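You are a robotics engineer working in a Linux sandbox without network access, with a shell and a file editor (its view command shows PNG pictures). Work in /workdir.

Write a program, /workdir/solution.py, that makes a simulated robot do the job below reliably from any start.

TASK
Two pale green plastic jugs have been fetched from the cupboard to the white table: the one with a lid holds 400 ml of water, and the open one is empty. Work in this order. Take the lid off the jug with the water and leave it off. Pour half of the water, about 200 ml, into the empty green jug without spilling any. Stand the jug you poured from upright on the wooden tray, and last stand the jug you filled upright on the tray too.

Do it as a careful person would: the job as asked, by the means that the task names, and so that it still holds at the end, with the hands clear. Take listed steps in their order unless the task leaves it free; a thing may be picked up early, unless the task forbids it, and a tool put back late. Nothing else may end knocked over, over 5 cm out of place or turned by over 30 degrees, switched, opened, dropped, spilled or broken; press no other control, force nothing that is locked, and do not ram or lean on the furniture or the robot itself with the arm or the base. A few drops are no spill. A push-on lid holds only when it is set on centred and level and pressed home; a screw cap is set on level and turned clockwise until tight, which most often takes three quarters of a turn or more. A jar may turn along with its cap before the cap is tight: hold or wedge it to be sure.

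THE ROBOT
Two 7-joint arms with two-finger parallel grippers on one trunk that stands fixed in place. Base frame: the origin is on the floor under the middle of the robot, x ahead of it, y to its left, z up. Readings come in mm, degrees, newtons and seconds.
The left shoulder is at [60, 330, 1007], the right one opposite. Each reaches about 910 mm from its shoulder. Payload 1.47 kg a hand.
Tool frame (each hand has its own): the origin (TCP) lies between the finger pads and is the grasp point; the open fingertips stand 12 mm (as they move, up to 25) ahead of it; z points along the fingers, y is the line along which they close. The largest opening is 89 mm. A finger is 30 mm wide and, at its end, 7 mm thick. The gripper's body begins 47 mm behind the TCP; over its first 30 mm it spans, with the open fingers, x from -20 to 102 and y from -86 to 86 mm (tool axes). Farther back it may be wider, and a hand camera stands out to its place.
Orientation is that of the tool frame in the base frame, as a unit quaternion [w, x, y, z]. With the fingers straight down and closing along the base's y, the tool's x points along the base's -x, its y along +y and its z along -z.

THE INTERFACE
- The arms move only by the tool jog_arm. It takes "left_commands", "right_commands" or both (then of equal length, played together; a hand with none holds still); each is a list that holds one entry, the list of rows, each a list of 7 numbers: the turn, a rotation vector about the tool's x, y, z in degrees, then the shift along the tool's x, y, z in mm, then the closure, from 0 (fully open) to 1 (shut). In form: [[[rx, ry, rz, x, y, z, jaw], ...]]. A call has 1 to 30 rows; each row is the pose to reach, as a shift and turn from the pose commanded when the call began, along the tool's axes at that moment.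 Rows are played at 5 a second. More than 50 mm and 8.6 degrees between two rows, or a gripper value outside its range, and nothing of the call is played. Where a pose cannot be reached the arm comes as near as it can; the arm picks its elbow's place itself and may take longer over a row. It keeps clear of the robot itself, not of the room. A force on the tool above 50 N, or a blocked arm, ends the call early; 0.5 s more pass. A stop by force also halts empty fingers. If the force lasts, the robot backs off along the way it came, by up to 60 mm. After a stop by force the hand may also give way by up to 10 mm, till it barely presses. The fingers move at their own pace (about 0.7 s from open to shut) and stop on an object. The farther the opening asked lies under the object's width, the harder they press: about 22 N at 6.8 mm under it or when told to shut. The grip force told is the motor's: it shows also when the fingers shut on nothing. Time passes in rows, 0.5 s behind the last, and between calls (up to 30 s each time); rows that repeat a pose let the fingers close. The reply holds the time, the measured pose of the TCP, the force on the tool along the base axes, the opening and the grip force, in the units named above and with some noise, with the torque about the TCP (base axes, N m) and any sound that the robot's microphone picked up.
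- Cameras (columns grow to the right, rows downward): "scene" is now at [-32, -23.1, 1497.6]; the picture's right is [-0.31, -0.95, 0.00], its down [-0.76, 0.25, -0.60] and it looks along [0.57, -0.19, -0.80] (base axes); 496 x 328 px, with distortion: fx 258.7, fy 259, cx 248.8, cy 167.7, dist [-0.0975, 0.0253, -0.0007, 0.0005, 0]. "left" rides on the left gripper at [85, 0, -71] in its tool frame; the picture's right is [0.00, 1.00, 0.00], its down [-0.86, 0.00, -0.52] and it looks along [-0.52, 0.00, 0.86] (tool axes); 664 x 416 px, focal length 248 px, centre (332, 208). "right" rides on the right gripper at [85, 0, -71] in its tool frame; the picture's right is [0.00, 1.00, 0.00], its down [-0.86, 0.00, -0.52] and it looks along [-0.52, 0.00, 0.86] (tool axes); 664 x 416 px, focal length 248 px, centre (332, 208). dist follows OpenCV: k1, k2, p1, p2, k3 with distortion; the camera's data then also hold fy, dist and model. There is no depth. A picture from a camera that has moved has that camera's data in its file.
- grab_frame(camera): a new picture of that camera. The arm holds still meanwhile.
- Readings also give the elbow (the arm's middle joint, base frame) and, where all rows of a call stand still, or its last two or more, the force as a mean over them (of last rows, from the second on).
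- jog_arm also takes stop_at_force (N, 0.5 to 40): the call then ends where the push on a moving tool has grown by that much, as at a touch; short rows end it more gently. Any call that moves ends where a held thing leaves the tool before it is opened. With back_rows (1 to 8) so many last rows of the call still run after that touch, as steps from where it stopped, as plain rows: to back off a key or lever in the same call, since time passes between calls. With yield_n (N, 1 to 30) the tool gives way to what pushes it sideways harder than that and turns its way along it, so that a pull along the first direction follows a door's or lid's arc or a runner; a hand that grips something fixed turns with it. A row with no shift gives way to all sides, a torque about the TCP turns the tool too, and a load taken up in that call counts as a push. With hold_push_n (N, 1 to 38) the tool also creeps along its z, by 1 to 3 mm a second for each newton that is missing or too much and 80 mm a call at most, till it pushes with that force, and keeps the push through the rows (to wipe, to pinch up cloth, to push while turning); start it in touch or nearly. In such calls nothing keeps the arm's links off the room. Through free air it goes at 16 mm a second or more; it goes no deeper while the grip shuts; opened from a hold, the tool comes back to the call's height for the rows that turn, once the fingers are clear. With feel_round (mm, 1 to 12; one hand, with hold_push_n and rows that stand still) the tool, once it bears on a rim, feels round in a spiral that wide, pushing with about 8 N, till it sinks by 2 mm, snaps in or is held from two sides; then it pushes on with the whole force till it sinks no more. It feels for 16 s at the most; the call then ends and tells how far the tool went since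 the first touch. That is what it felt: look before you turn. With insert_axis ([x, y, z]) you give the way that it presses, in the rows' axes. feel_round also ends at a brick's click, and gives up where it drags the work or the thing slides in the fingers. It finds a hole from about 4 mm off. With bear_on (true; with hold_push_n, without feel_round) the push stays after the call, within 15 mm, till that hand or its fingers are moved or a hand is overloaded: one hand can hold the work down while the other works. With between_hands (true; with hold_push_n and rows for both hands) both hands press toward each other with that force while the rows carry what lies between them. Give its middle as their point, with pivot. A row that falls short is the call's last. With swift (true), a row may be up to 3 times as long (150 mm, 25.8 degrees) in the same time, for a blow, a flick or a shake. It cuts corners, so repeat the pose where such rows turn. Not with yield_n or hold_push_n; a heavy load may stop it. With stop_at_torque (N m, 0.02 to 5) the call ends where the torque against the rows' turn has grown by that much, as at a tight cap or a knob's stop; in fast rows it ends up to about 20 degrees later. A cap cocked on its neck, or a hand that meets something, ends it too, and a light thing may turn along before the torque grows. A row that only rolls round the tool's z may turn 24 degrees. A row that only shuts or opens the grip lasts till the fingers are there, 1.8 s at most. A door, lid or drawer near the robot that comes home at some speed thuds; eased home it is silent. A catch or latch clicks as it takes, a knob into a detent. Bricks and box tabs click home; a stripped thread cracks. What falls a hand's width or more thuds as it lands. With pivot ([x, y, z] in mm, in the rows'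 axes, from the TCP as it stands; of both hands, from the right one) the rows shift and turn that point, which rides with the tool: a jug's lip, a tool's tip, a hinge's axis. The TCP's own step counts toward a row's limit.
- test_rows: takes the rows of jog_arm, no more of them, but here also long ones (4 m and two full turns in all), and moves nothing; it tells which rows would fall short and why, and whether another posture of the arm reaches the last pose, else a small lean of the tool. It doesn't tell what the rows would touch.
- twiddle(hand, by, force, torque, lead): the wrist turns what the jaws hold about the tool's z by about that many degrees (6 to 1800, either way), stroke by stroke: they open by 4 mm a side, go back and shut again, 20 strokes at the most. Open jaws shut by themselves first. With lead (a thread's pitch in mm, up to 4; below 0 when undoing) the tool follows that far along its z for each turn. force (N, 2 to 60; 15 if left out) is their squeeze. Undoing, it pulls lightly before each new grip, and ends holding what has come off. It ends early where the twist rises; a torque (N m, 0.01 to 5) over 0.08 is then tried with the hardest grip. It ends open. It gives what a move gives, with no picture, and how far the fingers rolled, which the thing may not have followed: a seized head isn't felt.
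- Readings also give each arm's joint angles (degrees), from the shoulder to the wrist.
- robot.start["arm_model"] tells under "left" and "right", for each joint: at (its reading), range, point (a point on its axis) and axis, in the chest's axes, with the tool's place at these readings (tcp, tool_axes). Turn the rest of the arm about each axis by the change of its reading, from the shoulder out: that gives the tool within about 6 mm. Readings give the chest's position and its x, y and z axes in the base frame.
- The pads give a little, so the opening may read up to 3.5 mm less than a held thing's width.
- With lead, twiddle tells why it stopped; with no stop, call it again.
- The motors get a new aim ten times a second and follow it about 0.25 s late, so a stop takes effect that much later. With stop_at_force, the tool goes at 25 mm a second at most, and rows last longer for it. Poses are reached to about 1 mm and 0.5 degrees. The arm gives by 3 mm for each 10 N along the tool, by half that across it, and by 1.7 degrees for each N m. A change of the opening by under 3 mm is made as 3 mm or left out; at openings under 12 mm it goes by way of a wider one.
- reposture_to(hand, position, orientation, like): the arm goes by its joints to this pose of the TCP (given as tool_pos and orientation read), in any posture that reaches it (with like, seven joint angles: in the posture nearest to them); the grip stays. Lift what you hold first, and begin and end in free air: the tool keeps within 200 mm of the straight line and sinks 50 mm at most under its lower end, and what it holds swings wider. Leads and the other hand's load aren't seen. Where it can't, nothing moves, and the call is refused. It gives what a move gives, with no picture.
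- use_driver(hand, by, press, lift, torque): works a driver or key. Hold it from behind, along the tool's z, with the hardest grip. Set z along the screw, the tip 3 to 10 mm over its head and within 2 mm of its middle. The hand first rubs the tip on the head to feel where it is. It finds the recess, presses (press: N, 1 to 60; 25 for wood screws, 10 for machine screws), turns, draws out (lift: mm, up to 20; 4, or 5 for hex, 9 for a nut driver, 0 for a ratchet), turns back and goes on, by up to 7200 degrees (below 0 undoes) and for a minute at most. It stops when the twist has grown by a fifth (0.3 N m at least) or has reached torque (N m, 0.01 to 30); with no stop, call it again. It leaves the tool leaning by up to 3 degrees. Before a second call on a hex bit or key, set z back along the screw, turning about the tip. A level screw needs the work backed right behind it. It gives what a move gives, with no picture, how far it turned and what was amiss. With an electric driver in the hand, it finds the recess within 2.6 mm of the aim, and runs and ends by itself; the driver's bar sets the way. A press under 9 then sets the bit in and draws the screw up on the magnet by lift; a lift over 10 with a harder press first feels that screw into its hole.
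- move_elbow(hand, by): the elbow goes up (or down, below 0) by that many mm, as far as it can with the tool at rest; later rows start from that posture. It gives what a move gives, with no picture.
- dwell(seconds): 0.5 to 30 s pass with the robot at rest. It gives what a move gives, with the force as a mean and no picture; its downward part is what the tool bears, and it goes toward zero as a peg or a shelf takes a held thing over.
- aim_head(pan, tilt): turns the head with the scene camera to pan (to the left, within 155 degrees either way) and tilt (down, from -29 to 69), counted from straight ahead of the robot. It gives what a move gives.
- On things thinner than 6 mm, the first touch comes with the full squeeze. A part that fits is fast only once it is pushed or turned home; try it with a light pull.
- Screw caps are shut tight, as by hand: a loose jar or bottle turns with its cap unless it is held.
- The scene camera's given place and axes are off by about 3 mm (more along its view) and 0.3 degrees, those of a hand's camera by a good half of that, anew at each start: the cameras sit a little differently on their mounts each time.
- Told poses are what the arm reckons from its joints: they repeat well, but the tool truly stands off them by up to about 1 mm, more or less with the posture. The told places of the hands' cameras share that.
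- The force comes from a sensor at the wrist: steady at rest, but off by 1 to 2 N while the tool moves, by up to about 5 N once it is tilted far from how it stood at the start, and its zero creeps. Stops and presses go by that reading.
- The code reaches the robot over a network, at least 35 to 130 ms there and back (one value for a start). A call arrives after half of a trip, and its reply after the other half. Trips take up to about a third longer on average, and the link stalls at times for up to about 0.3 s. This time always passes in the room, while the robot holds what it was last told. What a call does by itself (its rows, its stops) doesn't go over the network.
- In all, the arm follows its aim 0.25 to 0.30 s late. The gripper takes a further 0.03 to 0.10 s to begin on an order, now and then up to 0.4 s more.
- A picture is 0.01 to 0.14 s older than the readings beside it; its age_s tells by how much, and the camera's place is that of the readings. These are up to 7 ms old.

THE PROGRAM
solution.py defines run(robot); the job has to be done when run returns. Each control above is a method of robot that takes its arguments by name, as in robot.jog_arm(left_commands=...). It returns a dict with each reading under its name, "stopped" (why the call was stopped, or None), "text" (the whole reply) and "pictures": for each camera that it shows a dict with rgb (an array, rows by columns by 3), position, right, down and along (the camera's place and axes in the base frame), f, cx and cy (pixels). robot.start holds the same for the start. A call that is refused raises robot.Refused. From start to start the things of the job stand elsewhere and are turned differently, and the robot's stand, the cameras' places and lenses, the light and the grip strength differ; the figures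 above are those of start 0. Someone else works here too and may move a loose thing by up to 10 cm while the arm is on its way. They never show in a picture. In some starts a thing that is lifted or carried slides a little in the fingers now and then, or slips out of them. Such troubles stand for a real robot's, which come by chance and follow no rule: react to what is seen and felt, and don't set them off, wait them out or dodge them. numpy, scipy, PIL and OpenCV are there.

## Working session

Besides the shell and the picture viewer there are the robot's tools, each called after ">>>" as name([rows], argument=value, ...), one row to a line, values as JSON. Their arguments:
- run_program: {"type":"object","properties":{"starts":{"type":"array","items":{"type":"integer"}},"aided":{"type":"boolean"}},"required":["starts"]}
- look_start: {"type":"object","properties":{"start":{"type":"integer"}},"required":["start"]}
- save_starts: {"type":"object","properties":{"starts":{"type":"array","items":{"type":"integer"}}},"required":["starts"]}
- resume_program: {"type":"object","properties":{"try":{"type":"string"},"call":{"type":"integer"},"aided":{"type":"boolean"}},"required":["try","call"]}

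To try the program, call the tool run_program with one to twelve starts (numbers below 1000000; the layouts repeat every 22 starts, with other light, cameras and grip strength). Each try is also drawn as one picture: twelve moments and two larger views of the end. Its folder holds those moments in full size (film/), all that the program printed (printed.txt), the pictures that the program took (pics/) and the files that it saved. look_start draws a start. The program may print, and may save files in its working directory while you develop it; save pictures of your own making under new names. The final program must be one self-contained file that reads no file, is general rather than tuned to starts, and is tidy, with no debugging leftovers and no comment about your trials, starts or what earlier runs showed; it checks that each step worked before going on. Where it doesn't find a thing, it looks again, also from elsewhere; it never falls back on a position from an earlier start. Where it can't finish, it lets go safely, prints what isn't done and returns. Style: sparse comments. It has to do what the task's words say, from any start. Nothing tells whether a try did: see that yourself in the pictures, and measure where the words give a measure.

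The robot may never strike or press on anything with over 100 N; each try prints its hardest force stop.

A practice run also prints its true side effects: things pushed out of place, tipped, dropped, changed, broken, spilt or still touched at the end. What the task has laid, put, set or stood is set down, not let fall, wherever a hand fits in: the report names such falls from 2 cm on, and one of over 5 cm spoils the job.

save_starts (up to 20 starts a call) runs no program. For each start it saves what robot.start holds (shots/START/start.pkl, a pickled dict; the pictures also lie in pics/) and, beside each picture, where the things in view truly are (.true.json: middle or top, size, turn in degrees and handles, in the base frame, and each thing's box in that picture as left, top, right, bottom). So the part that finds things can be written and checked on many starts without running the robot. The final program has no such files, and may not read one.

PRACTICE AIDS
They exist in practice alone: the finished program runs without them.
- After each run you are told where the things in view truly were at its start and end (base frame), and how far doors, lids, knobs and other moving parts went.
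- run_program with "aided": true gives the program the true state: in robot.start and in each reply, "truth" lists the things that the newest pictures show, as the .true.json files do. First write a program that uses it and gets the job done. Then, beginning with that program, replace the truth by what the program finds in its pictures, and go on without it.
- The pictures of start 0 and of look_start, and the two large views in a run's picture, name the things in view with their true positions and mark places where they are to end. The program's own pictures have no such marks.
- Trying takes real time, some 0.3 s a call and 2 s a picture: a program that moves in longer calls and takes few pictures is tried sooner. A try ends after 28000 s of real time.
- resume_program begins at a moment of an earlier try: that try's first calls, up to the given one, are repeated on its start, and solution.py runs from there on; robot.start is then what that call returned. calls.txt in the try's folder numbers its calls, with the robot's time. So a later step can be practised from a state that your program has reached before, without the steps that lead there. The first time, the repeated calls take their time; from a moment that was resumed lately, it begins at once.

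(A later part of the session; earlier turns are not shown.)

```bash
cd /workdir; cat src/a_head.py src/b_vision.py
```

```text
"""Take the lid off the full jug, pour half into the empty one and stand both on the tray.

Units are mm, degrees and newtons. A jug's frame has its origin under the middle of the base,
x toward the handle and z up; the lid shares that frame. A thing's state is
(x, y, z, yaw, tilt about the lip, how far the hand stands back from its grip).
"""
import cv2
import numpy as np
from scipy.spatial import cKDTree
from scipy.spatial.transform import Rotation, Slerp

TABLE = 710.0
UP = np.array([0.0, 0.0, 1.0])
LIP = np.array([-57.0, 0.0, 173.0])
LID_FOOT = 147.0
TRAY_HALF = np.array([140.0, 200.0])
TRAY_FLOOR, TRAY_SIDE, TRAY_END = 9.0, 45.0, 62.0
HANDLE_THICK, BAR_WIDTH, TAB_THICK = 9.0, 24.0, 10.5
STATED_ML = 400.0
LID_PULL = 50.0
NUDGE = 18.0
POUR_LAG = 1.9
CAMERA = np.array([85.0, 0.0, -71.0])
CAMERA_AXES = np.array([[0.0, -0.8566, -0.516], [1.0, 0.0, 0.0], [0.0, -0.516, 0.8566]])


class Failure(Exception):
    """A step did not work."""


# ---------------------------------------------------------------- geometry

def norm(v):
    return np.linalg.norm(v, axis=-1)


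def wrap(angle):
    return (angle + 180.0) % 360.0 - 180.0


def heading(angle):
    a = np.radians(angle)
    return np.stack([np.cos(a), np.sin(a), 0 * a], -1)


def azimuth(v):
    return np.degrees(np.arctan2(v[..., 1], v[..., 0]))


def spin(axis, angle):
    a = np.radians(angle)
    i, j = (axis + 1) % 3, (axis + 2) % 3
    R = np.zeros(np.shape(a) + (3, 3))
    R[..., axis, axis] = 1
    R[..., i, i] = R[..., j, j] = np.cos(a)
    R[..., j, i], R[..., i, j] = np.sin(a), -np.sin(a)
    return R


def frame(z, x):
    z = z / norm(z)[..., None]
    y = np.cross(z, x)
    y /= norm(y)[..., None]
    return np.stack([np.cross(y, z), y, z], -1)


def turn_between(R0, R1):
    return np.degrees(Rotation.from_matrix(R0.T @ R1).as_rotvec())


def ring(radius, z, n=32):
    return heading(np.arange(n) * 360.0 / n) * radius + z * UP


def box(x, y, z0, z1):
    return np.array([[i * x, j * y, z] for i in (-1, 1) for j in (-1, 1) for z in (z0, z1)], float)


def balls(centres, radius):
    return np.column_stack([centres, np.full(len(centres), float(radius))])


def grown(spheres, by):
    return spheres + [0, 0, 0, by]


def state(x, y, yaw, z=TABLE):
    return np.array([x, y, z, yaw, 0.0, 0.0])


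def moved(s, up=0.0, back=0.0, yaw=0.0):
    step = np.zeros(np.broadcast(up, back, yaw).shape + (6,))
    step[..., 2], step[..., 3], step[..., 5] = up, yaw, back
    return s + step


def pose_of(s):
    upright = spin(2, s[..., 3])
    R = upright @ spin(1, -s[..., 4])
    return s[..., :3] + (upright - R) @ LIP, R


def between(keys, counts):
    """States along straight lines through the keys, so many to each line."""
    keys = np.broadcast_arrays(*keys)
    return np.stack([a + (b - a) * (i + 1) / n for a, b, n in zip(keys, keys[1:], counts)
                     for i in range(n)], -2)


def handle_parts():
    # Cross-sections: outer (radius, height), inner (radius, height), half width.
    cuts = [(50, 166, 50, 137, 12.7), (66, 166, 66, 155, 12.7), (80, 165, 77, 156, 12.6),
            (91, 158, 84, 151, 12.4), (96, 144, 87, 141, 12), (96.5, 115, 87.5, 115, 10.5),
            (95.5, 90, 87.5, 90, 9.2), (92.5, 70, 86, 70, 8), (88.5, 54, 84.5, 54, 6.5)]
    quads = [[(r, side * w, z) for r, z in ((r0, z0), (r1, z1)) for side in (-1, 1)]
             for r0, z0, r1, z1, w in cuts]
    return [np.array(a + b, float) for a, b in zip(quads, quads[1:])]


BORE_HEIGHTS = np.arange(4.75, 172, 0.5)
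BORE_RADII = 40.5 + 9 * BORE_HEIGHTS / 168
BODY_PARTS = [np.vstack([ring(40, 0), ring(42, 4), ring(52, 168)]),
              np.vstack([ring(53, 169), ring(53, 172.5), [[-58, 0, 172], [-47, 0, 140]]])]
HANDLE_PARTS = handle_parts()
LID_PARTS = [np.vstack([ring(52.5, 174), ring(52.5, 180), ring(50, 182), ring(20, 185)]),
             box(16, 5.5, 183, 198)]
TRAY_PARTS = [np.vstack([box(*TRAY_HALF, 0, TRAY_SIDE), box(75, TRAY_HALF[1], 0, TRAY_END)])]
HANDLE_BALLS = np.vstack([balls([[88, 0, 60], [91, 0, 95], [91, 0, 125]], 9),
                          balls([[84, 0, 153]], 15)])
JUG_BALLS = np.vstack([balls(ring(36, 7, 8), 7), balls(ring(47, 167, 8), 7), HANDLE_BALLS,
                       balls([[0, 0, 47], [0, 0, 85]], 46), balls([[0, 0, 122]], 50)])
LID_BALLS = balls(ring(36, LID_FOOT + 17, 8), 17)


class Thing:
    """A jug, with or without its lid, or the lid alone."""

    def __init__(self, name, s, jug=True, lid=False):
        self.name, self.s, self.jug, self.lid = name, s, jug, lid
        self.bulk, self.foot = (JUG_BALLS, 0.0) if jug else (LID_BALLS, LID_FOOT)

    @property
    def parts(self):
        return (HANDLE_PARTS + BODY_PARTS) * self.jug + LID_PARTS * self.lid

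    def landmarks(self):
        return np.vstack([ring(50, 173, 4), ring(42, 20, 4)]) + self.s[:3]

    def posts(self):
        """Upright cylinders (x, y, radius, top) that enclose the thing."""
        x, y, z, yaw = self.s[:4]
        handle = (*(self.s[:3] + 78 * heading(yaw))[:2], 22.0, z + 166)
        return [(x, y, 55.0, z + (198 if self.lid else 173))] + [handle] * self.jug


class Grip:
    """The tool's pose in a thing's frame."""

    def __init__(self, p, R, width, opening, stations):
        self.p, self.R, self.width, self.opening = np.asarray(p, float), R, width, opening
        # Where the hand stops to look on its way in: so far up, and so far back.
        self.stations = stations

    @classmethod
    def on_handle(cls, side, dip=22.0):
        # From the side, one finger through the hook: the pads' faces bear the jug's moment.
        z = np.array([0.0, side * np.cos(np.radians(dip)), -np.sin(np.radians(dip))])
        return cls(np.array([93.0, 0.0, 112.0]) - 12 * z, frame(z, UP), HANDLE_THICK, 24.0,
                   [(110, 75), (0, 75), (0, 32)])

    @classmethod
    def on_tab(cls, yaw):
        return cls([0.0, 0.0, 212.0], frame(-UP, heading(yaw)), TAB_THICK, 40.0,
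                   [(0, 100), (0, 35)])

    @classmethod
    def on_bar(cls, yaw):
        # From above, across the handle's top: too weak to lift the jug, but good to swivel it.
        return cls([78.0, 0.0, 171.0], frame(-UP, heading(yaw)), BAR_WIDTH, 52.0, [(0, 135), (0, 50)])

    def tool(self, s):
        p, Q = pose_of(s)
        R = Q @ self.R
        return p + Q @ self.p - s[..., 5:6] * R[..., 2], R

    def state(self, p, R):
        Q = R @ self.R.T
        yaw, tilt = np.degrees(np.arctan2([-Q[0, 1], Q[2, 0]], [Q[1, 1], Q[2, 2]]))
        return np.r_[p + Q @ (LIP - self.p) - spin(2, yaw) @ LIP, yaw, tilt, 0.0]

    def in_tool(self, spheres):
        return np.column_stack([(spheres[:, :3] - self.p) @ self.R, spheres[:, 3]])


# ---------------------------------------------------------------- vision

class View:
    """A picture with its camera, and maps of how green and how wooden each pixel is."""

    def __init__(self, picture, blockers=None):
        self.cam = picture
        self.eye = np.asarray(picture["position"], float)
        self.axes = np.column_stack([picture[k] for k in ("right", "down", "along")])
        self.blockers = blockers
        rgb = cv2.GaussianBlur(picture["rgb"].astype(np.float32), (0, 0), 0.8)
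        grey = rgb.mean(2)
        rgb /= np.maximum(np.median(rgb[grey >= np.percentile(grey, 88)], 0), 1)
        red, green, blue = rgb.transpose(2, 0, 1)
        self.grey = rgb.mean(2)
        self.green = (green - 0.52 * red - 0.48 * blue) / (0.5 * self.grey + 0.5)
        self.plastic, self.solid = np.clip(self.green / 0.11, 0, 1), np.clip(self.green / 0.05 - 2.4, 0, 1)
        warmth = (red - blue) / (self.grey + 0.15)
        self.wood = np.clip(warmth / 0.25 - 0.7, 0, 1) * np.clip(self.green / 0.04 + 2.5, 0, 1)
        self.clear = np.ones(grey.shape, np.float32)
        if picture.get("dist") is None:
            # A hand's own fingers are the dark shapes that reach in from below.
            dark = ((self.grey < 0.38) & (self.green < 0.04) & (warmth < 0.15)).astype(np.uint8)
            dark[:int(0.53 * len(dark))] = 0
            labels = cv2.connectedComponents(cv2.morphologyEx(dark, cv2.MORPH_CLOSE, np.ones((3, 3))))[1]
            fingers = np.isin(labels, labels[-40][labels[-40] > 0]).astype(np.uint8)
            self.clear -= cv2.dilate(fingers, np.ones((5, 5)))

    def project(self, points):
        local = (points - self.eye) @ self.axes
        depth = np.maximum(local[..., 2], 8.0)
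        x, y = local[..., 0] / depth, local[..., 1] / depth
        if self.cam.get("dist") is not None:
            k1, k2, p1, p2, k3 = self.cam["dist"]
            r = np.minimum(x * x + y * y, 2.5)
            x, y = (x * k + 2 * p1 * x * y + p2 * (r + 2 * x * x),
                    y * k + 2 * p2 * x * y + p1 * (r + 2 * y * y))
        return np.stack([self.cam["cx"] - 0.5 + self.cam["f"] * x,
                         self.cam["cy"] - 0.5 + self.cam.get("fy", self.cam["f"]) * y], -1)

    def sample(self, image, points):
        """The image's values at the points, and which of them are in sight."""
        u, v = np.moveaxis(np.rint(self.project(points)).astype(int), -1, 0)
        h, w = image.shape
        u0, v0 = np.clip(u, 0, w - 1), np.clip(v, 0, h - 1)
        return image[v0, u0], (u == u0) & (v == v0)

    def open_to(self, points):
        if self.blockers is None:
            return np.ones(points.shape[:-1], bool)
        return sight_gap(self.eye, points, self.blockers) > 0


def sight_gap(eye, points, spheres):
    """How far the lines from the eye to the points pass by the spheres."""
    line = (points - eye)[..., None, :]
    to = spheres[:, :3] - eye[..., None, :]
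    t = np.clip((line * to).sum(-1) / (line * line).sum(-1), 0, 1)
    return (norm(to - t[..., None] * line) - spheres[:, 3]).min(-1)


class Outline:
    """Scores poses of a solid, given as convex parts, by the contrast along its outline."""

    def __init__(self, view, image, parts, p, R, reach=35.0, others=()):
        self.view, self.points = view, np.vstack(parts)
        self.cuts = np.cumsum([len(part) for part in parts])[:-1]
        world = self.points @ R.T + p
        density = view.cam["f"] / max((world.mean(0) - view.eye) @ view.axes[:, 2], 90.0)
        uv = view.project(world)
        size = np.array(image.shape[::-1])
        self.lo = np.clip(uv.min(0) - reach * density, 0, size - 8).astype(int)
        hi = np.clip(uv.max(0) + reach * density, self.lo + 8, size).astype(int)
        self.zoom = min(float(np.clip(1.3 / density, 1, 3)), 450.0 / (hi - self.lo).max())
        self.image, self.counts = (cv2.resize(m[self.lo[1]:hi[1], self.lo[0]:hi[0]], None, fx=self.zoom,
                                              fy=self.zoom) for m in (image, view.clear))
        self.mm, self.pixel = density * self.zoom, self.zoom
        self.weight = min(density, 1.5) / self.mm ** 2
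        for points in others:
            self.fill(self.counts, self.place(points), 0)
        self.maps = {}

    def place(self, points):
        return (self.view.project(points) - self.lo + 0.5) * self.zoom - 0.5

    @staticmethod
    def fill(canvas, uv, value):
        hull = cv2.convexHull(np.clip(uv * 16, -2e5, 2e5).astype(np.int32))
        cv2.fillConvexPoly(canvas, hull, value, cv2.LINE_8, 4)

    def mask(self, p, R, parts=slice(None)):
        mask = np.zeros(self.image.shape, np.uint8)
        for uv in np.split(self.place(self.points @ R.T + p), self.cuts)[parts]:
            self.fill(mask, uv, 1)
        return mask

    def score(self, p, R, blur):
        if blur not in self.maps:
            sigma = max(blur * self.mm, 2.2 * self.pixel)
            around, share = (cv2.GaussianBlur(m, (0, 0), sigma) for m in (self.image * self.counts, self.counts))
            edges = self.image - around / (share + 1e-3)
            self.maps[blur] = edges * self.counts * self.weight * self.mm / sigma
        mask = self.mask(p, R)
        return cv2.mean(self.maps[blur], mask)[0] * cv2.countNonZero(mask)

    def support(self, p, R, parts=slice(None)):
        """Lengths (mm) of the parts' outline that shows an edge, and that lies in the picture."""
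        whole, own = self.mask(p, R), self.mask(p, R, parts)
        sigma = max(2.5 * self.mm, 1.3 * self.pixel)
        gradients = []
        for image in (whole.astype(np.float32), self.image):
            soft = cv2.GaussianBlur(image, (0, 0), sigma)
            gradients.append(np.dstack([cv2.Sobel(soft, -1, 1, 0), cv2.Sobel(soft, -1, 0, 1)]))
        model, seen = gradients
        edge = (whole > cv2.erode(whole, None)) & (own > 0) & (self.counts > 0)
        step = (model * seen).sum(-1)[edge] / np.maximum((model ** 2).sum(-1)[edge], 1e-6)
        return np.array([(step > 0.17).sum(), edge.sum()]) / self.mm


def climb(score, x, steps, rounds):
    """Pattern search; the steps are halved in each round."""
    x, best = np.array(x, float), score(x)
    for shrink in 0.5 ** np.arange(rounds):
        for _ in range(12):
            before = best
            for step in np.diag(steps)[np.nonzero(steps)] * shrink:
                for sign in (1, -1):
                    value = score(x + sign * step)
                    if value > best:
                        x, best = x + sign * step, value
                        break
            if best <= before:
                break
    return x, best


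def peaks(grid, value, apart, most):
    found, value = [], value.copy()
    while len(found) < most and value.max() > 0.2:
        found.append(grid[value.argmax()])
        value[norm(grid - found[-1]) < apart] = 0
    return found


def plane_grid(centre, half, step, z):
    x, y = (np.arange(c - h, c + h + 1, step) for c, h in zip(centre, half))
    return np.stack(np.broadcast_arrays(x[:, None], y[None], float(z)), -1)


def coverage(views, name, grid, inside):
    total, count = 0.0, 0.25 * len(inside)
    for view in views:
        value, seen = view.sample(getattr(view, name), grid[:, None] + inside)
        total, count = total + (value * seen).sum(1), count + seen.sum(1)
    return total / count


def fit_standing(views, name, parts, s, yaws, others=()):
    """Refines the place and yaw of a thing that stands level; gives its state and outlines."""
    outlines = [Outline(v, getattr(v, name), parts, *pose_of(s), 85.0 if len(yaws) > 1 else 45.0,
                        others) for v in views]

    def score(x, blur=7.0):
        # The height is known, but gives a little for the cameras' errors.
        return sum(o.score(x[:3], spin(2, x[3]), blur) for o in outlines) - 0.8 * (x[2] - s[2]) ** 2

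    x = s[:4].copy()
    for steps in ([8, 8, 0, 0], [4, 4, 0, 4]):
        x[3] = max(yaws, key=lambda yaw: score(np.r_[x[:3], yaw]))
        x = climb(score, x, steps, 2)[0]
    x, value = climb(lambda x: score(x, 2.5), x, [2, 2, 1, 2], 3)
    return state(x[0], x[1], wrap(x[3]), s[2]), value, outlines, (x[:3], spin(2, x[3]))


def surfaces(things):
    return [part @ R.T + p for thing in things for p, R in [pose_of(thing.s)] for part in thing.parts]


def find_jugs(views, parts, centre, half, z=TABLE, others=(), most=2, guess=()):
    """Upright jugs in an area, the best first, as (state, whether its handle is plainly seen)."""
    grid = plane_grid(centre, half, 10, z).reshape(-1, 3)
    standing = [other.s[:2] for other in others if other.s[2] + other.foot < TABLE + 15]
    for place in standing:
        grid = grid[norm(grid[:, :2] - place) > 95]
    inside = np.vstack([ring(r, h, 8) for r, h in ((33, 8), (38, 60), (41, 115), (44, 168))])
    starts = peaks(grid, coverage(views, "plastic", grid, inside), 70, most)
    found = []
    for x, y, _ in list(guess) + [s for s in starts if all(norm(s - g) > 15 for g in guess)]:
        s, value, outlines, pose = fit_standing(views, "plastic", parts, state(x, y, 0, z),
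                                                np.arange(0, 360, 10), surfaces(others))
        body, handle = (np.array([o.support(*pose, part) for o in outlines])
                        for part in (slice(len(HANDLE_PARTS), None), slice(len(HANDLE_PARTS))))
        if (body[:, 0] / (body[:, 1] + 60)).max() > 0.55 and all(norm(s[:2] - p) > 95 for p in standing):
            found.append((value, s, (handle[:, 0] / (handle[:, 1] + 30)).max() > 0.45))
    distinct = []
    for _, s, sure in sorted(found, key=lambda item: -item[0]):
        if all(norm(s[:2] - other[:2]) > 95 for other, _ in distinct):
            distinct.append((s, sure))
    return distinct


def lid_colour(views, s):
    """How green the jug's mouth looks, in two views at least; a lid is twice as green as the jug."""
    points = np.vstack([ring(r, 178, 24) for r in (28, 35, 42)]) + s[:3]
    values = [value[seen & view.open_to(points)] for view in views
              for value, seen in [view.sample(view.green, points)]]
    return min(sorted(np.median(v) for v in values if len(v) > 12)[-2:], default=0.0)


def find_lid(views, near, jugs):
    """The place of a lid that lies about, or None."""
    grid = plane_grid(near[:2], (300, 300), 10, TABLE).reshape(-1, 3)
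    for jug in jugs:
        grid = grid[norm(grid[:, :2] - jug.s[:2]) > 85]
    value = coverage(views, "solid", grid, np.vstack([ring(20, 30, 6), ring(42, 25, 12)]))
    return grid[value.argmax()] if value.max() > 0.5 else None


def find_tab(view, s):
    """The tab's turn against the handle, by the edges of its top face."""
    soft = cv2.GaussianBlur(view.grey, (0, 0), 0.7)
    along = np.linspace(-13, 13, 14)
    turns = np.arange(-90.0, 90.0, 2.0)
    shifts = np.arange(-3.0, 3.1, 0.5)
    Q = spin(2, s[3] + turns)[:, None, None]

    def line(y):
        local = np.stack(np.broadcast_arrays(along[None], y + shifts[:, None], 198.0), -1)
        return view.sample(soft, (Q @ local[..., None])[..., 0] + s[:3])[0]

    score = sum(np.abs((line(side * 4.0) - line(side * 7.0)).mean(-1)) for side in (-1, 1))
    return turns[score.max(1).argmax()]


def water_in(view, jug):
    """The ml in a standing jug, by the rim of the water's darker, bluer disc; None if that is not seen."""
    p = fit_standing([view], "plastic", jug.parts, jug.s, jug.s[3:4])[3][0]
    distance = norm(p - view.eye)
    # Blur shrinks a pale outline, which puts the jug a little too far off.
    p = p - 0.005 * distance * heading(azimuth(p - view.eye))
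    shade = np.log(cv2.GaussianBlur(view.cam["rgb"].astype(np.float32), (0, 0), 0.7) + 8)
    shade = shade[..., 0] - 0.7 * shade[..., 2]
    rims = [view.project(np.array([ring(r + side * 1.5 * distance / view.cam["f"], z, 120)
                                   for r, z in zip(BORE_RADII, BORE_HEIGHTS)]) + p).astype(np.float32)
            for side in (-1, 1)]
    (inner, outer), clear = ([cv2.remap(image, uv, None, cv2.INTER_LINEAR) for uv in rims]
                             for image in (shade, view.clear))
    seen = np.minimum(*clear) > 0.9
    edge = (np.clip((outer - inner) / 0.08, -1, 1) * seen).sum(1) / np.maximum(seen.sum(1), 60)
    edge[(BORE_HEIGHTS < 14) | (BORE_HEIGHTS > 100)] = 0
    return np.pi * (BORE_RADII[:edge.argmax()] ** 2).sum() / 2000 if edge.max() > 0.25 else None


def find_tray(views, near=None):
    """The tray's state (its x lies across it), or None."""
    inside = plane_grid((0, 0), (120, 180), 40, 25).reshape(-1, 3)
    centre, half = ((700, 0), (300, 500)) if near is None else (near[:2], (130, 130))
    grid = plane_grid(centre, half, 20, TABLE).reshape(-1, 3)
    yaw = 0.0 if near is None else near[3]
    starts = peaks(grid, coverage(views, "wood", grid, inside @ spin(2, yaw).T), 100, 1)
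    yaws = yaw + (np.arange(-90, 90, 10) if near is None else np.arange(-20, 21, 5))
    best, found = 0.0, None
    for x, y, _ in starts + ([] if near is None else [near[:3]]):
        s, value, outlines, pose = fit_standing(views, "wood", TRAY_PARTS, state(x, y, yaw), yaws)
        edge, length = np.array([o.support(*pose) for o in outlines]).T
        if value > best and edge.sum() > 450 and (edge / (length + 100)).max() > 0.42:
            best, found = value, s
    return found


def find_edge(views, centre, outward):
    """The table's edge on one side of a point: its outward normal, and its offset along that."""
    reach, along = np.arange(170.0, 700.0, 5), np.arange(-300.0, 301.0, 15)
    reach, edges = reach[centre[0] + reach * heading(outward)[0] > 240], []
    for angle in outward + np.arange(-6, 7, 1.5):
        normal, drop = heading(angle), 0.0
        lines = centre + reach[:, None, None] * normal + along[:, None] * heading(angle + 90)
        for view in views:
            (inner, _), (outer, seen) = (view.sample(view.grey, lines + k * normal) for k in (-12, 12))
            drop = drop + np.clip((inner - outer) * seen, -0.25, 0.25).mean(1)
        first = np.argmax(drop >= min(0.6 * drop.max(), 0.22))
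        edges.append((drop[first:first + 5].max(), angle, reach[first] + 6))
    _, angle, distance = max(edges)
    return heading(angle), distance + centre @ heading(angle)


class Table:
    """The table's near edges, and its free points: x, y, and how far all round them it is bare."""

    def __init__(self, views, tray):
        self.edges = [find_edge(views, tray[:3], outward) for outward in (90, 180, 270)]
        grid = plane_grid((620, -50), (400, 700), 10, TABLE)
        white = np.zeros(grid.shape[:2], np.uint8)
        for view in views:
            grey, seen = view.sample(view.grey, grid)
            bare = (grey > 0.66) & (view.sample(np.maximum(view.plastic, view.wood), grid)[0] < 0.3)
            white |= seen & bare & view.open_to(grid)
        white = cv2.morphologyEx(white, cv2.MORPH_CLOSE, np.ones((3, 3), np.uint8)) & (self.inside(grid) > 0)
        spare = 10 * cv2.distanceTransform(np.pad(white, 1), cv2.DIST_L2, 5)[1:-1, 1:-1]
        self.free = np.column_stack([grid[spare > 55][:, :2], spare[spare > 55]])

    def inside(self, points):
        return np.min([offset - points[..., :2] @ normal[:2] for normal, offset in self.edges], 0)


def fit_held(views, p, R, grip, parts, others=()):
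    """Refines how a jug sits in the fingers of the tool at p, R; gives the grip and its support."""
    def slid(x):
        return Grip(grip.p + [0, x[0], x[1]], spin(0, x[2]) @ grip.R, grip.width, grip.opening, grip.stations)

    def pose(x):
        Q = R @ slid(x).R.T
        return p - Q @ slid(x).p, Q

    outlines = [Outline(v, v.plastic, parts, *pose(np.zeros(3)), 50.0, surfaces(others)) for v in views]

    def score(x, blur=7.0):
        return sum(o.score(*pose(x), blur) for o in outlines)

    x = max((np.array([y, z, roll], float) for y in (0, -8, 8) for z in (0, -8, 8, 16, 24)
             for roll in (0, -8, 8, -16, 16)), key=score)
    x = climb(score, x, [4, 4, 4], 2)[0]
    x = climb(lambda x: score(x, 2.5), x, [2, 2, 2], 3)[0]
    edge, length = np.array([o.support(*pose(x)) for o in outlines]).T
    return slid(x), (edge / (length + 60)).max()
```

```bash
cd /workdir; cat src/c_motion.py src/d_plan.py
```

```text
# ---------------------------------------------------------------- arms

LINK_RADII = np.array([90.0, 75, 62, 58, 75, 80, 55, 55, 62, 60, 65, 82, 75])
WRIST_BALLS = np.array([[0, 0, -270, 48], [0, 0, -225, 48], [0, 0, -175, 45.0]])
HAND_BALLS = np.array([[0, -18, -120, 40], [0, 18, -120, 40], [0, -24, -72, 32], [0, 24, -72, 32],
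                       [-40, 0, -98, 26], [55, 0, -105, 15], [88, 0, -80, 30],
                       [0, -48, -40, 20], [0, 48, -40, 20], [0, 0, -15, 30], [0, 0, 8, 24.0]])
TRUNK_BALLS = np.vstack([balls([[60, y, z] for y in (-330, 330) for z in (790, 890)], 75),
                         balls([[-90, 0, z] for z in range(800, 1450, 90)], 60),
                         balls([[-80, 0, 1530]], 120)])
PARKED = np.array([-32.0, -20.0, 0.0, 105.0, 24.0, 88.0, 100.0])


def solid_gap(level, height):
    return (np.hypot(np.maximum(level, 0), np.maximum(height, 0))
            + np.minimum(np.maximum(level, height), 0))


def ball_gap(centres, radii, others, other_radii):
    square = ((centres ** 2).sum(-1)[..., None] + (others ** 2).sum(-1)[..., None, :]
              - 2 * centres @ np.swapaxes(others, -1, -2))
    return (np.sqrt(np.maximum(square, 0)) - radii[:, None] - other_radii).min((-1, -2))


class Room:
    """What an arm has to keep clear of. The hand and its load may come close to `near` things."""

    def __init__(self, things, tray, table, other_arm, near=()):
        self.tray, self.table, self.spheres = tray, table, np.vstack([TRUNK_BALLS, other_arm])
        self.posts = np.array([post for t in things for post in t.posts()]).reshape(-1, 4)
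        self.far = np.array([t not in near for t in things for _ in t.posts()], bool)

    def gap(self, centres, radii, close=False):
        posts = self.posts[self.far] if close else self.posts
        z = centres[..., 2]
        gaps = [solid_gap(norm(centres[..., :2] - post[:2]) - post[2], z - post[3]) for post in posts]
        if self.tray is not None:
            local = (centres - self.tray[:3]) @ spin(2, self.tray[3])
            out = np.abs(local[..., :2]) - TRAY_HALF + 6
            top = np.where(out[..., 1] > out[..., 0], TRAY_END, TRAY_SIDE)
            gaps.append(solid_gap(np.abs(solid_gap(out[..., 0], out[..., 1])) - 6, local[..., 2] - top))
        # The table behind the tray, and all of it until that is found, counts as full of tall things.
        behind = 300.0 if self.tray is None else self.tray[0] + TRAY_HALF[0] + 15
        gaps.append(solid_gap(behind - centres[..., 0], z - TABLE - 270))
        return (np.min(gaps, 0) - radii).min(-1)


class Arm:
    def __init__(self, robot, name):
        self.robot, self.name = robot, name
        start = robot.start
        model = start["arm_model"][name]
        origin, axes = np.array(start["chest position"]), np.array(start["chest axes"]).T
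        self.zero = np.array(model["at"])
        self.low, self.high = np.array(model["range"]).T
        self.points = np.array(model["point"]) @ axes.T + origin
        self.axes = np.array(model["axis"]) @ axes.T
        self.axes /= norm(self.axes)[:, None]
        self.cross = np.array([np.cross(np.eye(3), a) for a in self.axes])
        self.tcp = axes @ model["tcp"] + origin
        tool = axes @ np.array(model["tool_axes"]).T
        self.tool = frame(tool[:, 2], tool[:, 0])
        self.to_elbow = np.sign(self.axes[4] @ (self.points[3] - self.points[4]))
        self.rng = np.random.default_rng(1)
        self.seeds, self.index = self.catalogue()
        self.unreached = np.zeros((0, 7))
        self.jaw, self.ahead = 0.0, []
        self.held, self.grip, self.station = None, None, None
        self.now = start
        self.aim = self.pose()

    def read(self, key):
        return np.array(self.now[f"{self.name}_{key}"], float)

    @property
    def q(self):
        return self.read("joint angles")

    @property
    def load(self):
        return None if self.held is None else self.grip.in_tool(self.held.bulk)

    def pose(self):
        return self.read("tool_pos"), Rotation.from_quat(np.roll(self.read("orientation"), -1)).as_matrix()

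    # The model works on many postures at once.

    def chain(self, q):
        angle = np.radians(q - self.zero)[..., None, None]
        turns = np.eye(3) + np.sin(angle) * self.cross + (1 - np.cos(angle)) * (self.cross @ self.cross)
        R, shift = np.broadcast_to(np.eye(3), (len(q), 3, 3)), 0.0
        points, axes = np.empty((2, len(q), 7, 3))
        for j in range(7):
            points[:, j], axes[:, j] = R @ self.points[j] + shift, R @ self.axes[j]
            R = R @ turns[:, j]
            shift = points[:, j] - R @ self.points[j]
        return R @ self.tcp + shift, R @ self.tool, points, axes

    def solve(self, q, p, R, rounds):
        """Least joint motion toward the poses, as the arm itself moves; also which got there."""
        for i in range(rounds + 1):
            at, Q, points, axes = self.chain(q)
            error = np.hstack([(p - at) / 300, Rotation.from_matrix(R @ Q.transpose(0, 2, 1)).as_rotvec()])
            if i == rounds:
                return q, norm(error) < 0.006
            J = np.concatenate([np.cross(axes, at[:, None] - points) / 300, axes], 2)
            error /= np.maximum(1, 2 * norm(error))[:, None]
            step = J @ np.linalg.solve(J.transpose(0, 2, 1) @ J + 1e-3 * np.eye(6), error[..., None])
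            q = np.clip(q + np.degrees(step[..., 0]), self.low, self.high)

    def spheres(self, q, load=None):
        """Centres and radii, from the shoulder out to the hand and its load."""
        p, R, points, axes = self.chain(q)
        shoulder, top, elbow, wrist = np.moveaxis(points[:, 1:5], 1, 0)
        middle, back = (shoulder + top) / 2, axes[:, 4] * self.to_elbow
        links = [shoulder, middle, shoulder + 70 * axes[:, 1], middle + 65 * axes[:, 1], top, elbow,
                 elbow - 70 * axes[:, 3], wrist + 250 * back - 70 * axes[:, 3]]
        links += [wrist + k * back for k in (330, 250, 165, 80, 0)]
        rest = np.vstack([WRIST_BALLS, HAND_BALLS] + ([] if load is None else [load]))
        centres = np.concatenate([np.stack(links, 1), p[:, None] + rest[:, :3] @ R.transpose(0, 2, 1)], 1)
        return centres, np.r_[LINK_RADII, rest[:, 3]]

    def outline(self, q=None, load=None):
        centres, radii = self.spheres(np.atleast_2d(self.q if q is None else q), load)
        return np.column_stack([centres.reshape(-1, 3), np.tile(radii, len(centres))])

    def ease(self, q, room, load=None):
        """1 or more where a posture has room to spare, 0 at a joint's end or a touch."""
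        c, r = self.spheres(q, load)
        upper, wrist, hand = 4, len(LINK_RADII) - 2, len(LINK_RADII) + len(WRIST_BALLS)
        end = hand + len(HAND_BALLS)
        terms = [np.minimum(q - self.low, self.high - q).min(1) / 25,
                 room.gap(c[:, upper:hand], r[upper:hand]) / 40,
                 (c[:, upper:hand, 2] - r[upper:hand] - TABLE - 40).min(1) / 40,
                 room.gap(c[:, hand:end], r[hand:end], True) / 25,
                 (c[:, hand:end, 2] - r[hand:end] - TABLE).min(1) / 25,
                 ball_gap(c[:, upper:end], r[upper:end], room.spheres[:, :3], room.spheres[:, 3]) / 30,
                 ball_gap(c[:, wrist:], r[wrist:], c[:, :upper], r[:upper]) / 30,
                 ball_gap(c[:, hand:], r[hand:], c[:, upper:wrist], r[upper:wrist]) / 30]
        if load is not None:
            terms += [room.gap(c[:, end:], r[end:], True) / 15,
                      ball_gap(c[:, end:], r[end:], room.spheres[:, :3], room.spheres[:, 3]) / 15]
        return np.minimum(np.min(terms, 0), 1.5)

    def catalogue(self):
        """Random postures in front of the robot, filed by where they put the wrist and point the tool."""
        q = self.rng.uniform(self.low + 12, self.high - 12, (90000, 7))
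        p, R, points, _ = self.chain(q)
        useful = (p[:, 0] > 100) & (p[:, 2] > TABLE) & (R[:, 2, 2] < 0.3) & (points[:, 3, 2] > TABLE + 100)
        return q[useful], cKDTree(np.hstack([p / 250 - R[..., 2], R[..., 2]])[useful])

    def postures(self, p, R, room, keep):
        """The easiest postures for the given poses: which pose, its joints and its ease."""
        nearest = self.index.query(np.hstack([p / 250 - R[..., 2], R[..., 2]]), 24)[1]
        q = self.seeds[nearest[np.arange(len(p)), self.rng.integers(0, 24, len(p))]]
        _, Q, _, axes = self.chain(q)
        roll = np.arctan2((R[..., 0] * np.cross(axes[:, 6], Q[..., 0])).sum(1), (R[..., 0] * Q[..., 0]).sum(1))
        q[:, 6] = wrap(q[:, 6] + np.degrees(roll))
        q, reached = self.solve(q, p, R, 8)
        reached &= (norm(q[:, None] - self.unreached) > 40).all(1)
        ease = np.where(reached, self.ease(q, room), -9)
        best = np.argsort(-np.minimum(ease, 1) + self.rng.uniform(0, 0.1, len(q)))[:keep]
        return best, q[best], ease[best]

    def follow(self, q, p, R, room, load=None):
        """Predicts the joints along paths of tool poses; gives them and the least ease on the way."""
        worst, track = np.full(len(q), 1.5), []
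        at, Q = self.chain(q)[:2]
        p, R = np.broadcast_to(p, (len(q),) + p.shape[-2:]), np.broadcast_to(R, (len(q),) + R.shape[-3:])
        for i in range(p.shape[1]):
            turned = np.degrees(np.arccos(np.clip(((Q * R[:, i]).sum((1, 2)) - 1) / 2, -1, 1)))
            step = norm(p[:, i] - at) / 4 + turned + 0.5
            at, Q, before = p[:, i], R[:, i], q
            q, reached = self.solve(q, at, Q, 3)
            smooth = (3.5 - np.abs(q - before).max(1) / step) / 1.8
            worst = np.min([worst, self.ease(q, room, load), np.where(reached, smooth, -9)], 0)
            track.append(q)
        return np.stack(track, 1), worst

    # Moves of the real arm.

    def rows(self, p, R):
        p0, R0 = self.aim
        turns = np.degrees(Rotation.from_matrix(R0.T @ R).as_rotvec())
        return {f"{self.name}_commands": [np.column_stack([turns, (p - p0) @ R0, np.full(len(p), self.jaw)]).tolist()]}

    def can_follow(self, p, R):
        pick = np.unique(np.linspace(0, len(p) - 1, 28).astype(int))
        return f"{self.name} hand would fall short" not in self.robot.test_rows(**self.rows(p[pick], R[pick]))

    def play(self, p, R, **options):
        """Plays rows; gives False if the call was stopped."""
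        self.now = self.robot.jog_arm(**self.rows(p, R), **options)
        at, Q = self.pose()
        short = norm(at - p[-1]) > 8 or norm(turn_between(Q, R[-1])) > 3.5
        stopped = bool(self.now["stopped"])
        self.aim = (at, Q) if stopped or short else (p[-1], R[-1])
        if self.held is not None:
            self.held.s = self.grip.state(*self.aim)
            if not self.holds():
                raise Failure(f"the {self.held.name} slipped out of the fingers")
        if short and not stopped:
            raise Failure(f"the {self.name} arm fell short of its way")
        return not stopped

    def holds(self):
        return self.held is not None and self.read("finger_gap") > self.grip.width - 4

    def glide(self, p, R, speed=110.0, rate=20.0, **options):
        """Eases along a dense path of poses, blended in from where the tool now is."""
        fade = np.linspace(1, 0, len(p))[:, None]
        p = p + fade * (self.aim[0] - p[0])
        turns = (Rotation.from_rotvec(fade * Rotation.from_matrix(self.aim[1] @ R[0].T).as_rotvec())
                 * Rotation.from_matrix(R))
        angles = np.degrees((turns[1:] * turns[:-1].inv()).magnitude())
        time = np.r_[0, np.cumsum(np.maximum(norm(np.diff(p, axis=0)) / speed, angles / rate) + 1e-4)]
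        calls = int(np.ceil(time[-1] / 5.8))
        t = np.linspace(0, 1, max(int(np.ceil(time[-1] / calls * 5)), 3) + 1)[1:]
        for call in range(calls):
            at = np.minimum((call + t * t * (3 - 2 * t)) / calls, 1) * time[-1]
            rows = np.column_stack([np.interp(at, time, axis) for axis in p.T])
            if not self.play(rows, Slerp(time, turns)(at).as_matrix(), **options):
                return False
        return True

    def trace(self, grip, keys, **options):
        for a, b in zip(keys, keys[1:]):
            if not self.glide(*grip.tool(np.linspace(a, b, 25)), **options):
                raise Failure(f"the {self.name} hand was stopped: {self.now['stopped']}")

    def shift(self, step, **options):
        p, R = self.aim
        return norm(step) < 0.1 or self.glide(np.array([p, p + step]), np.array([R, R]), **options)

    def open_to(self, gap):
        self.jaw = float(np.clip(1 - gap / 88.8, 0, 1))
        self.play(self.aim[0][None], self.aim[1][None])

    def downward(self):
        self.now = self.robot.dwell(seconds=0.5)
        return -self.read("mean force")[2]

    def travel(self, goal, room):
        """Goes to a posture by the joints, on the shortest way that is clear; False if there is none."""
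        if np.abs(goal - self.q).max() < 12 and norm(self.chain(goal[None])[0] - self.aim[0]) < 10:
            return True
        for attempt in range(6):
            q = self.q
            spread = self.rng.uniform(0, 1, (160, 1)) * self.rng.normal(0, 55, (160, 7))
            spread[0] *= attempt > 0
            vias = np.clip((q + goal) / 2 + spread, self.low + 10, self.high - 10)
            vias[1::4] += self.rng.uniform(0.3, 1, (40, 1)) * (PARKED - vias[1::4])
            ways = between([q, vias, goal], [16, 16])
            ease = self.ease(ways.reshape(-1, 7), room).reshape(160, -1)
            ends = self.ease(np.array([q, goal]), room)
            allowance = np.maximum(1 - np.interp(np.arange(32), [-1, 4, 26, 31], [ends[0], 1, 1, ends[1]]), 0)
            ease = np.minimum((ease + allowance).min(1), 1)
            best = np.argmax(ease - (norm(vias - q) + norm(goal - vias)) / 1500)
            if ease[best] < 0.35:
                continue
            try:
                for target in ([vias[best]] if best or attempt else []) + [goal]:
                    self.reposture(target)
                return True
            except self.robot.Refused:
                continue
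        self.unreached = np.vstack([self.unreached, goal])
        return False

    def reposture(self, goal):
        # In short hops, so that the arm stays on the line that was checked.
        hops = int(np.ceil((np.abs(goal - self.q) / [45, 45, 60, 45, 70, 60, 120]).max()))
        for q in np.linspace(self.q, goal, hops + 1)[1:]:
            p, R = self.chain(q[None])[:2]
            self.now = self.robot.reposture_to(
                hand=self.name, position=p[0].tolist(), like=q.tolist(),
                orientation=np.roll(Rotation.from_matrix(R[0]).as_quat(), 1).tolist())
            self.aim = self.pose()
            if self.now["stopped"]:
                raise Failure(f"the {self.name} arm was stopped: {self.now['stopped']}")


# ---------------------------------------------------------------- planning

CARRY = 80.0
# Tilt, and how far the lip then is short of the other jug's middle and above its rim.
POUR_PATH = np.array([[0, 95, 80], [25, 55, 62], [50, 20, 42], [62, 15, 32], [80, 15, 20.0]])


def pouring(target, yaw, tilt):
    """The states of a jug that is tilted toward the mouth of the jug at target."""
    yaw, tilt = np.broadcast_arrays(yaw, tilt)
    short, above = (np.interp(tilt, POUR_PATH[:, 0], POUR_PATH[:, k])[..., None] for k in (1, 2))
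    place = target[:3] + heading(yaw) * (short - LIP[0]) + above * UP
    return np.concatenate([place, np.stack([yaw, tilt, 0 * yaw], -1)], -1)


def tilt_leaving(ml):
    """The tilt at which so much water stays in a jug."""
    tilts = np.arange(85.0, 30.0, -1)
    edge = np.clip(((172 - BORE_HEIGHTS) / np.tan(np.radians(tilts))[:, None] - 55) / BORE_RADII, -1, 1)
    area = BORE_RADII ** 2 * (np.arcsin(edge) + edge * np.sqrt(1 - edge ** 2) + np.pi / 2)
    return float(np.interp(ml, area.sum(1) / 2000, tilts))


class Way:
    """A planned way: the posture it starts in, and by the name of each leg its keys and joints."""

    def __init__(self, arm, grip, ease, cost, start, keys, tracks):
        self.arm, self.grip, self.start, self.keys, self.tracks = arm, grip, start, keys, tracks
        self.ease, self.cost, self.turn = min(ease, 1), cost, None

    @property
    def worth(self):
        return self.ease - self.cost


def best_of(ways):
    return max((way for way in ways if way and way.ease > 0.25), key=lambda way: way.worth, default=None)


class Search:
    """A beam search, with random choices, over the ways of one arm with one grip."""
    WIDTH, KEEP = 400, 50

    def __init__(self, arm, grip, q, s, ease):
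        self.arm, self.grip, self.rng = arm, grip, arm.rng
        self.start, self.q, self.s, self.ease, self.cost = q, q, s, ease, np.zeros(len(q))
        self.keys, self.tracks = {}, {}

    @classmethod
    def holding(cls, arm):
        return cls(arm, arm.grip, arm.q[None], arm.held.s[None], np.ones(1))

    @classmethod
    def reaching(cls, arm, grip, states, room, keep):
        """Begins at the grip's first station, in any posture, and goes in to the grip."""
        hover = moved(states, *grip.stations[0])
        pick, q, ease = arm.postures(*grip.tool(hover), room, keep)
        search = cls(arm, grip, q, hover[pick], ease)
        search.cost += norm(q - PARKED) / 3000
        search.select(ease > 0.25)
        pick = pick[ease > 0.25]
        search.go("in", [moved(states[pick], *grip.stations[1]), states[pick]], [3, 2], room)
        return search

    def select(self, pick):
        for name in ("start", "q", "s", "ease", "cost"):
            setattr(self, name, getattr(self, name)[pick])
        for legs in (self.keys, self.tracks):
            legs.update({name: leg[pick] for name, leg in legs.items()})

    def branch(self):
        """Copies the better ways, so that each can go on with several choices."""
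        merit = np.minimum(self.ease, 1) - self.cost + self.rng.uniform(0, 0.15, len(self.q))
        order = np.argsort(-merit)[:self.KEEP]
        self.select(np.resize(order, self.WIDTH if len(order) else 0))
        return len(self.q)

    def go(self, name, keys, counts, room, load=None, and_back=False):
        if not len(self.q):
            return
        keys = np.broadcast_arrays(self.s, *keys)
        track, ease = self.arm.follow(self.q, *self.grip.tool(between(keys, counts)), room, load)
        self.keys[name], self.tracks[name] = np.stack(keys, 1), track
        self.ease = np.minimum(self.ease, ease)
        if not and_back:
            self.q, self.s = track[:, -1], keys[-1]
        self.select(self.ease > 0.25)

    def handy_yaws(self, place, spread):
        """Random yaws for the thing at these places, such that the fingers point away from the shoulder."""
        if self.grip.width == TAB_THICK:
            return self.s[:, 3] + self.rng.normal(0, 30, len(self.s))
        outward, fingers = (azimuth(xy[..., :2] - self.arm.points[0, :2]) for xy in (self.s, place))
        bent = wrap(self.s[:, 3] + azimuth(self.grip.R[:, 2]) - outward)
        return self.s[:, 3] + fingers - outward - bent + self.rng.uniform(-spread, spread, len(bent))

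    def carry(self, name, goal, room, load):
        """Rises, and goes to the goal by way of a random point; best low and well over the table."""
        n = len(goal)
        height = np.maximum(self.s[:, 2], goal[:, 2] + self.rng.choice([0, 0, 60, 115], n))
        raised, over = (moved(s, up=height - s[:, 2]) for s in (self.s, goal))
        via = (raised + over) / 2
        via[:, :2] += self.rng.normal(0, 90, (n, 2)) * self.rng.integers(0, 2, (n, 1))
        over[:, 2] -= (height - goal[:, 2]) * self.rng.integers(0, 2, n)
        steps = np.diff(np.stack([raised, via, over, goal], 1)[..., :4], axis=1)
        route = between([raised, via, over], [8, 8])[..., :3]
        self.cost += (norm(steps * [1, 1, 0, 2]).sum(1) + 3 * (height - goal[:, 2]) + over[:, 2] - goal[:, 2]) / 4000
        brink = np.maximum(1 - room.table.inside(route) / 170, 0).mean(1)
        if self.grip.width == TAB_THICK:
            above_things = room.gap((route * [1, 1, 0] + (TABLE + 20) * UP)[..., None, :], 50.0) < 0
            self.cost += 1.2 * brink + 0.5 * above_things.mean(1) + norm(steps[..., :2]).sum(1) / 2000
        self.cost += 0.15 * brink
        self.go(name, [raised, via, over, goal], [2, 5, 5, 2], room, load)

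    def pour(self, target, room, close_room, load):
        self.branch()
        yaw = self.handy_yaws(target, 100)
        self.ease[np.abs(wrap(yaw - target[3])) < 55] = 0
        self.carry("to pour", pouring(target, yaw, 0.0), room, load)
        keys = [pouring(target, self.s[:, 3], tilt) for tilt in POUR_PATH[1:, 0]]
        self.go("pour", keys, [2, 2, 1, 2], close_room, load, and_back=True)

    def stand(self, places, floor, room, load):
        """Carries the thing to one of the places (x, y, cost), sets it down and backs away."""
        if not len(places):
            return self.select(np.zeros(len(self.q), bool))
        liking = np.exp(-places[:, 2] / 0.3)
        place = self.rng.choice(places, self.branch(), p=liking / liking.sum())
        goal = np.zeros((len(place), 6))
        goal[:, :2], goal[:, 2], goal[:, 3] = place[:, :2], floor, self.handy_yaws(place, 65)
        self.cost += place[:, 2]
        self.carry("to stand", moved(goal, up=CARRY), room, load)
        self.go("down", [moved(self.s, up=-CARRY)], [3], room, load)
        self.leave(room)

    def leave(self, room):
        self.go("out", [moved(self.s, *station) for station in self.grip.stations[1::-1]], [2, 2], room)

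    def ways(self, most=1):
        order = np.argsort(self.cost - np.minimum(self.ease, 1))
        order = order[np.sort(np.unique(self.start[order], axis=0, return_index=True)[1])][:most]
        return [Way(self.arm, self.grip, self.ease[i], self.cost[i], self.start[i],
                    *({name: leg[i] for name, leg in legs.items()} for legs in (self.keys, self.tracks)))
                for i in order]
```

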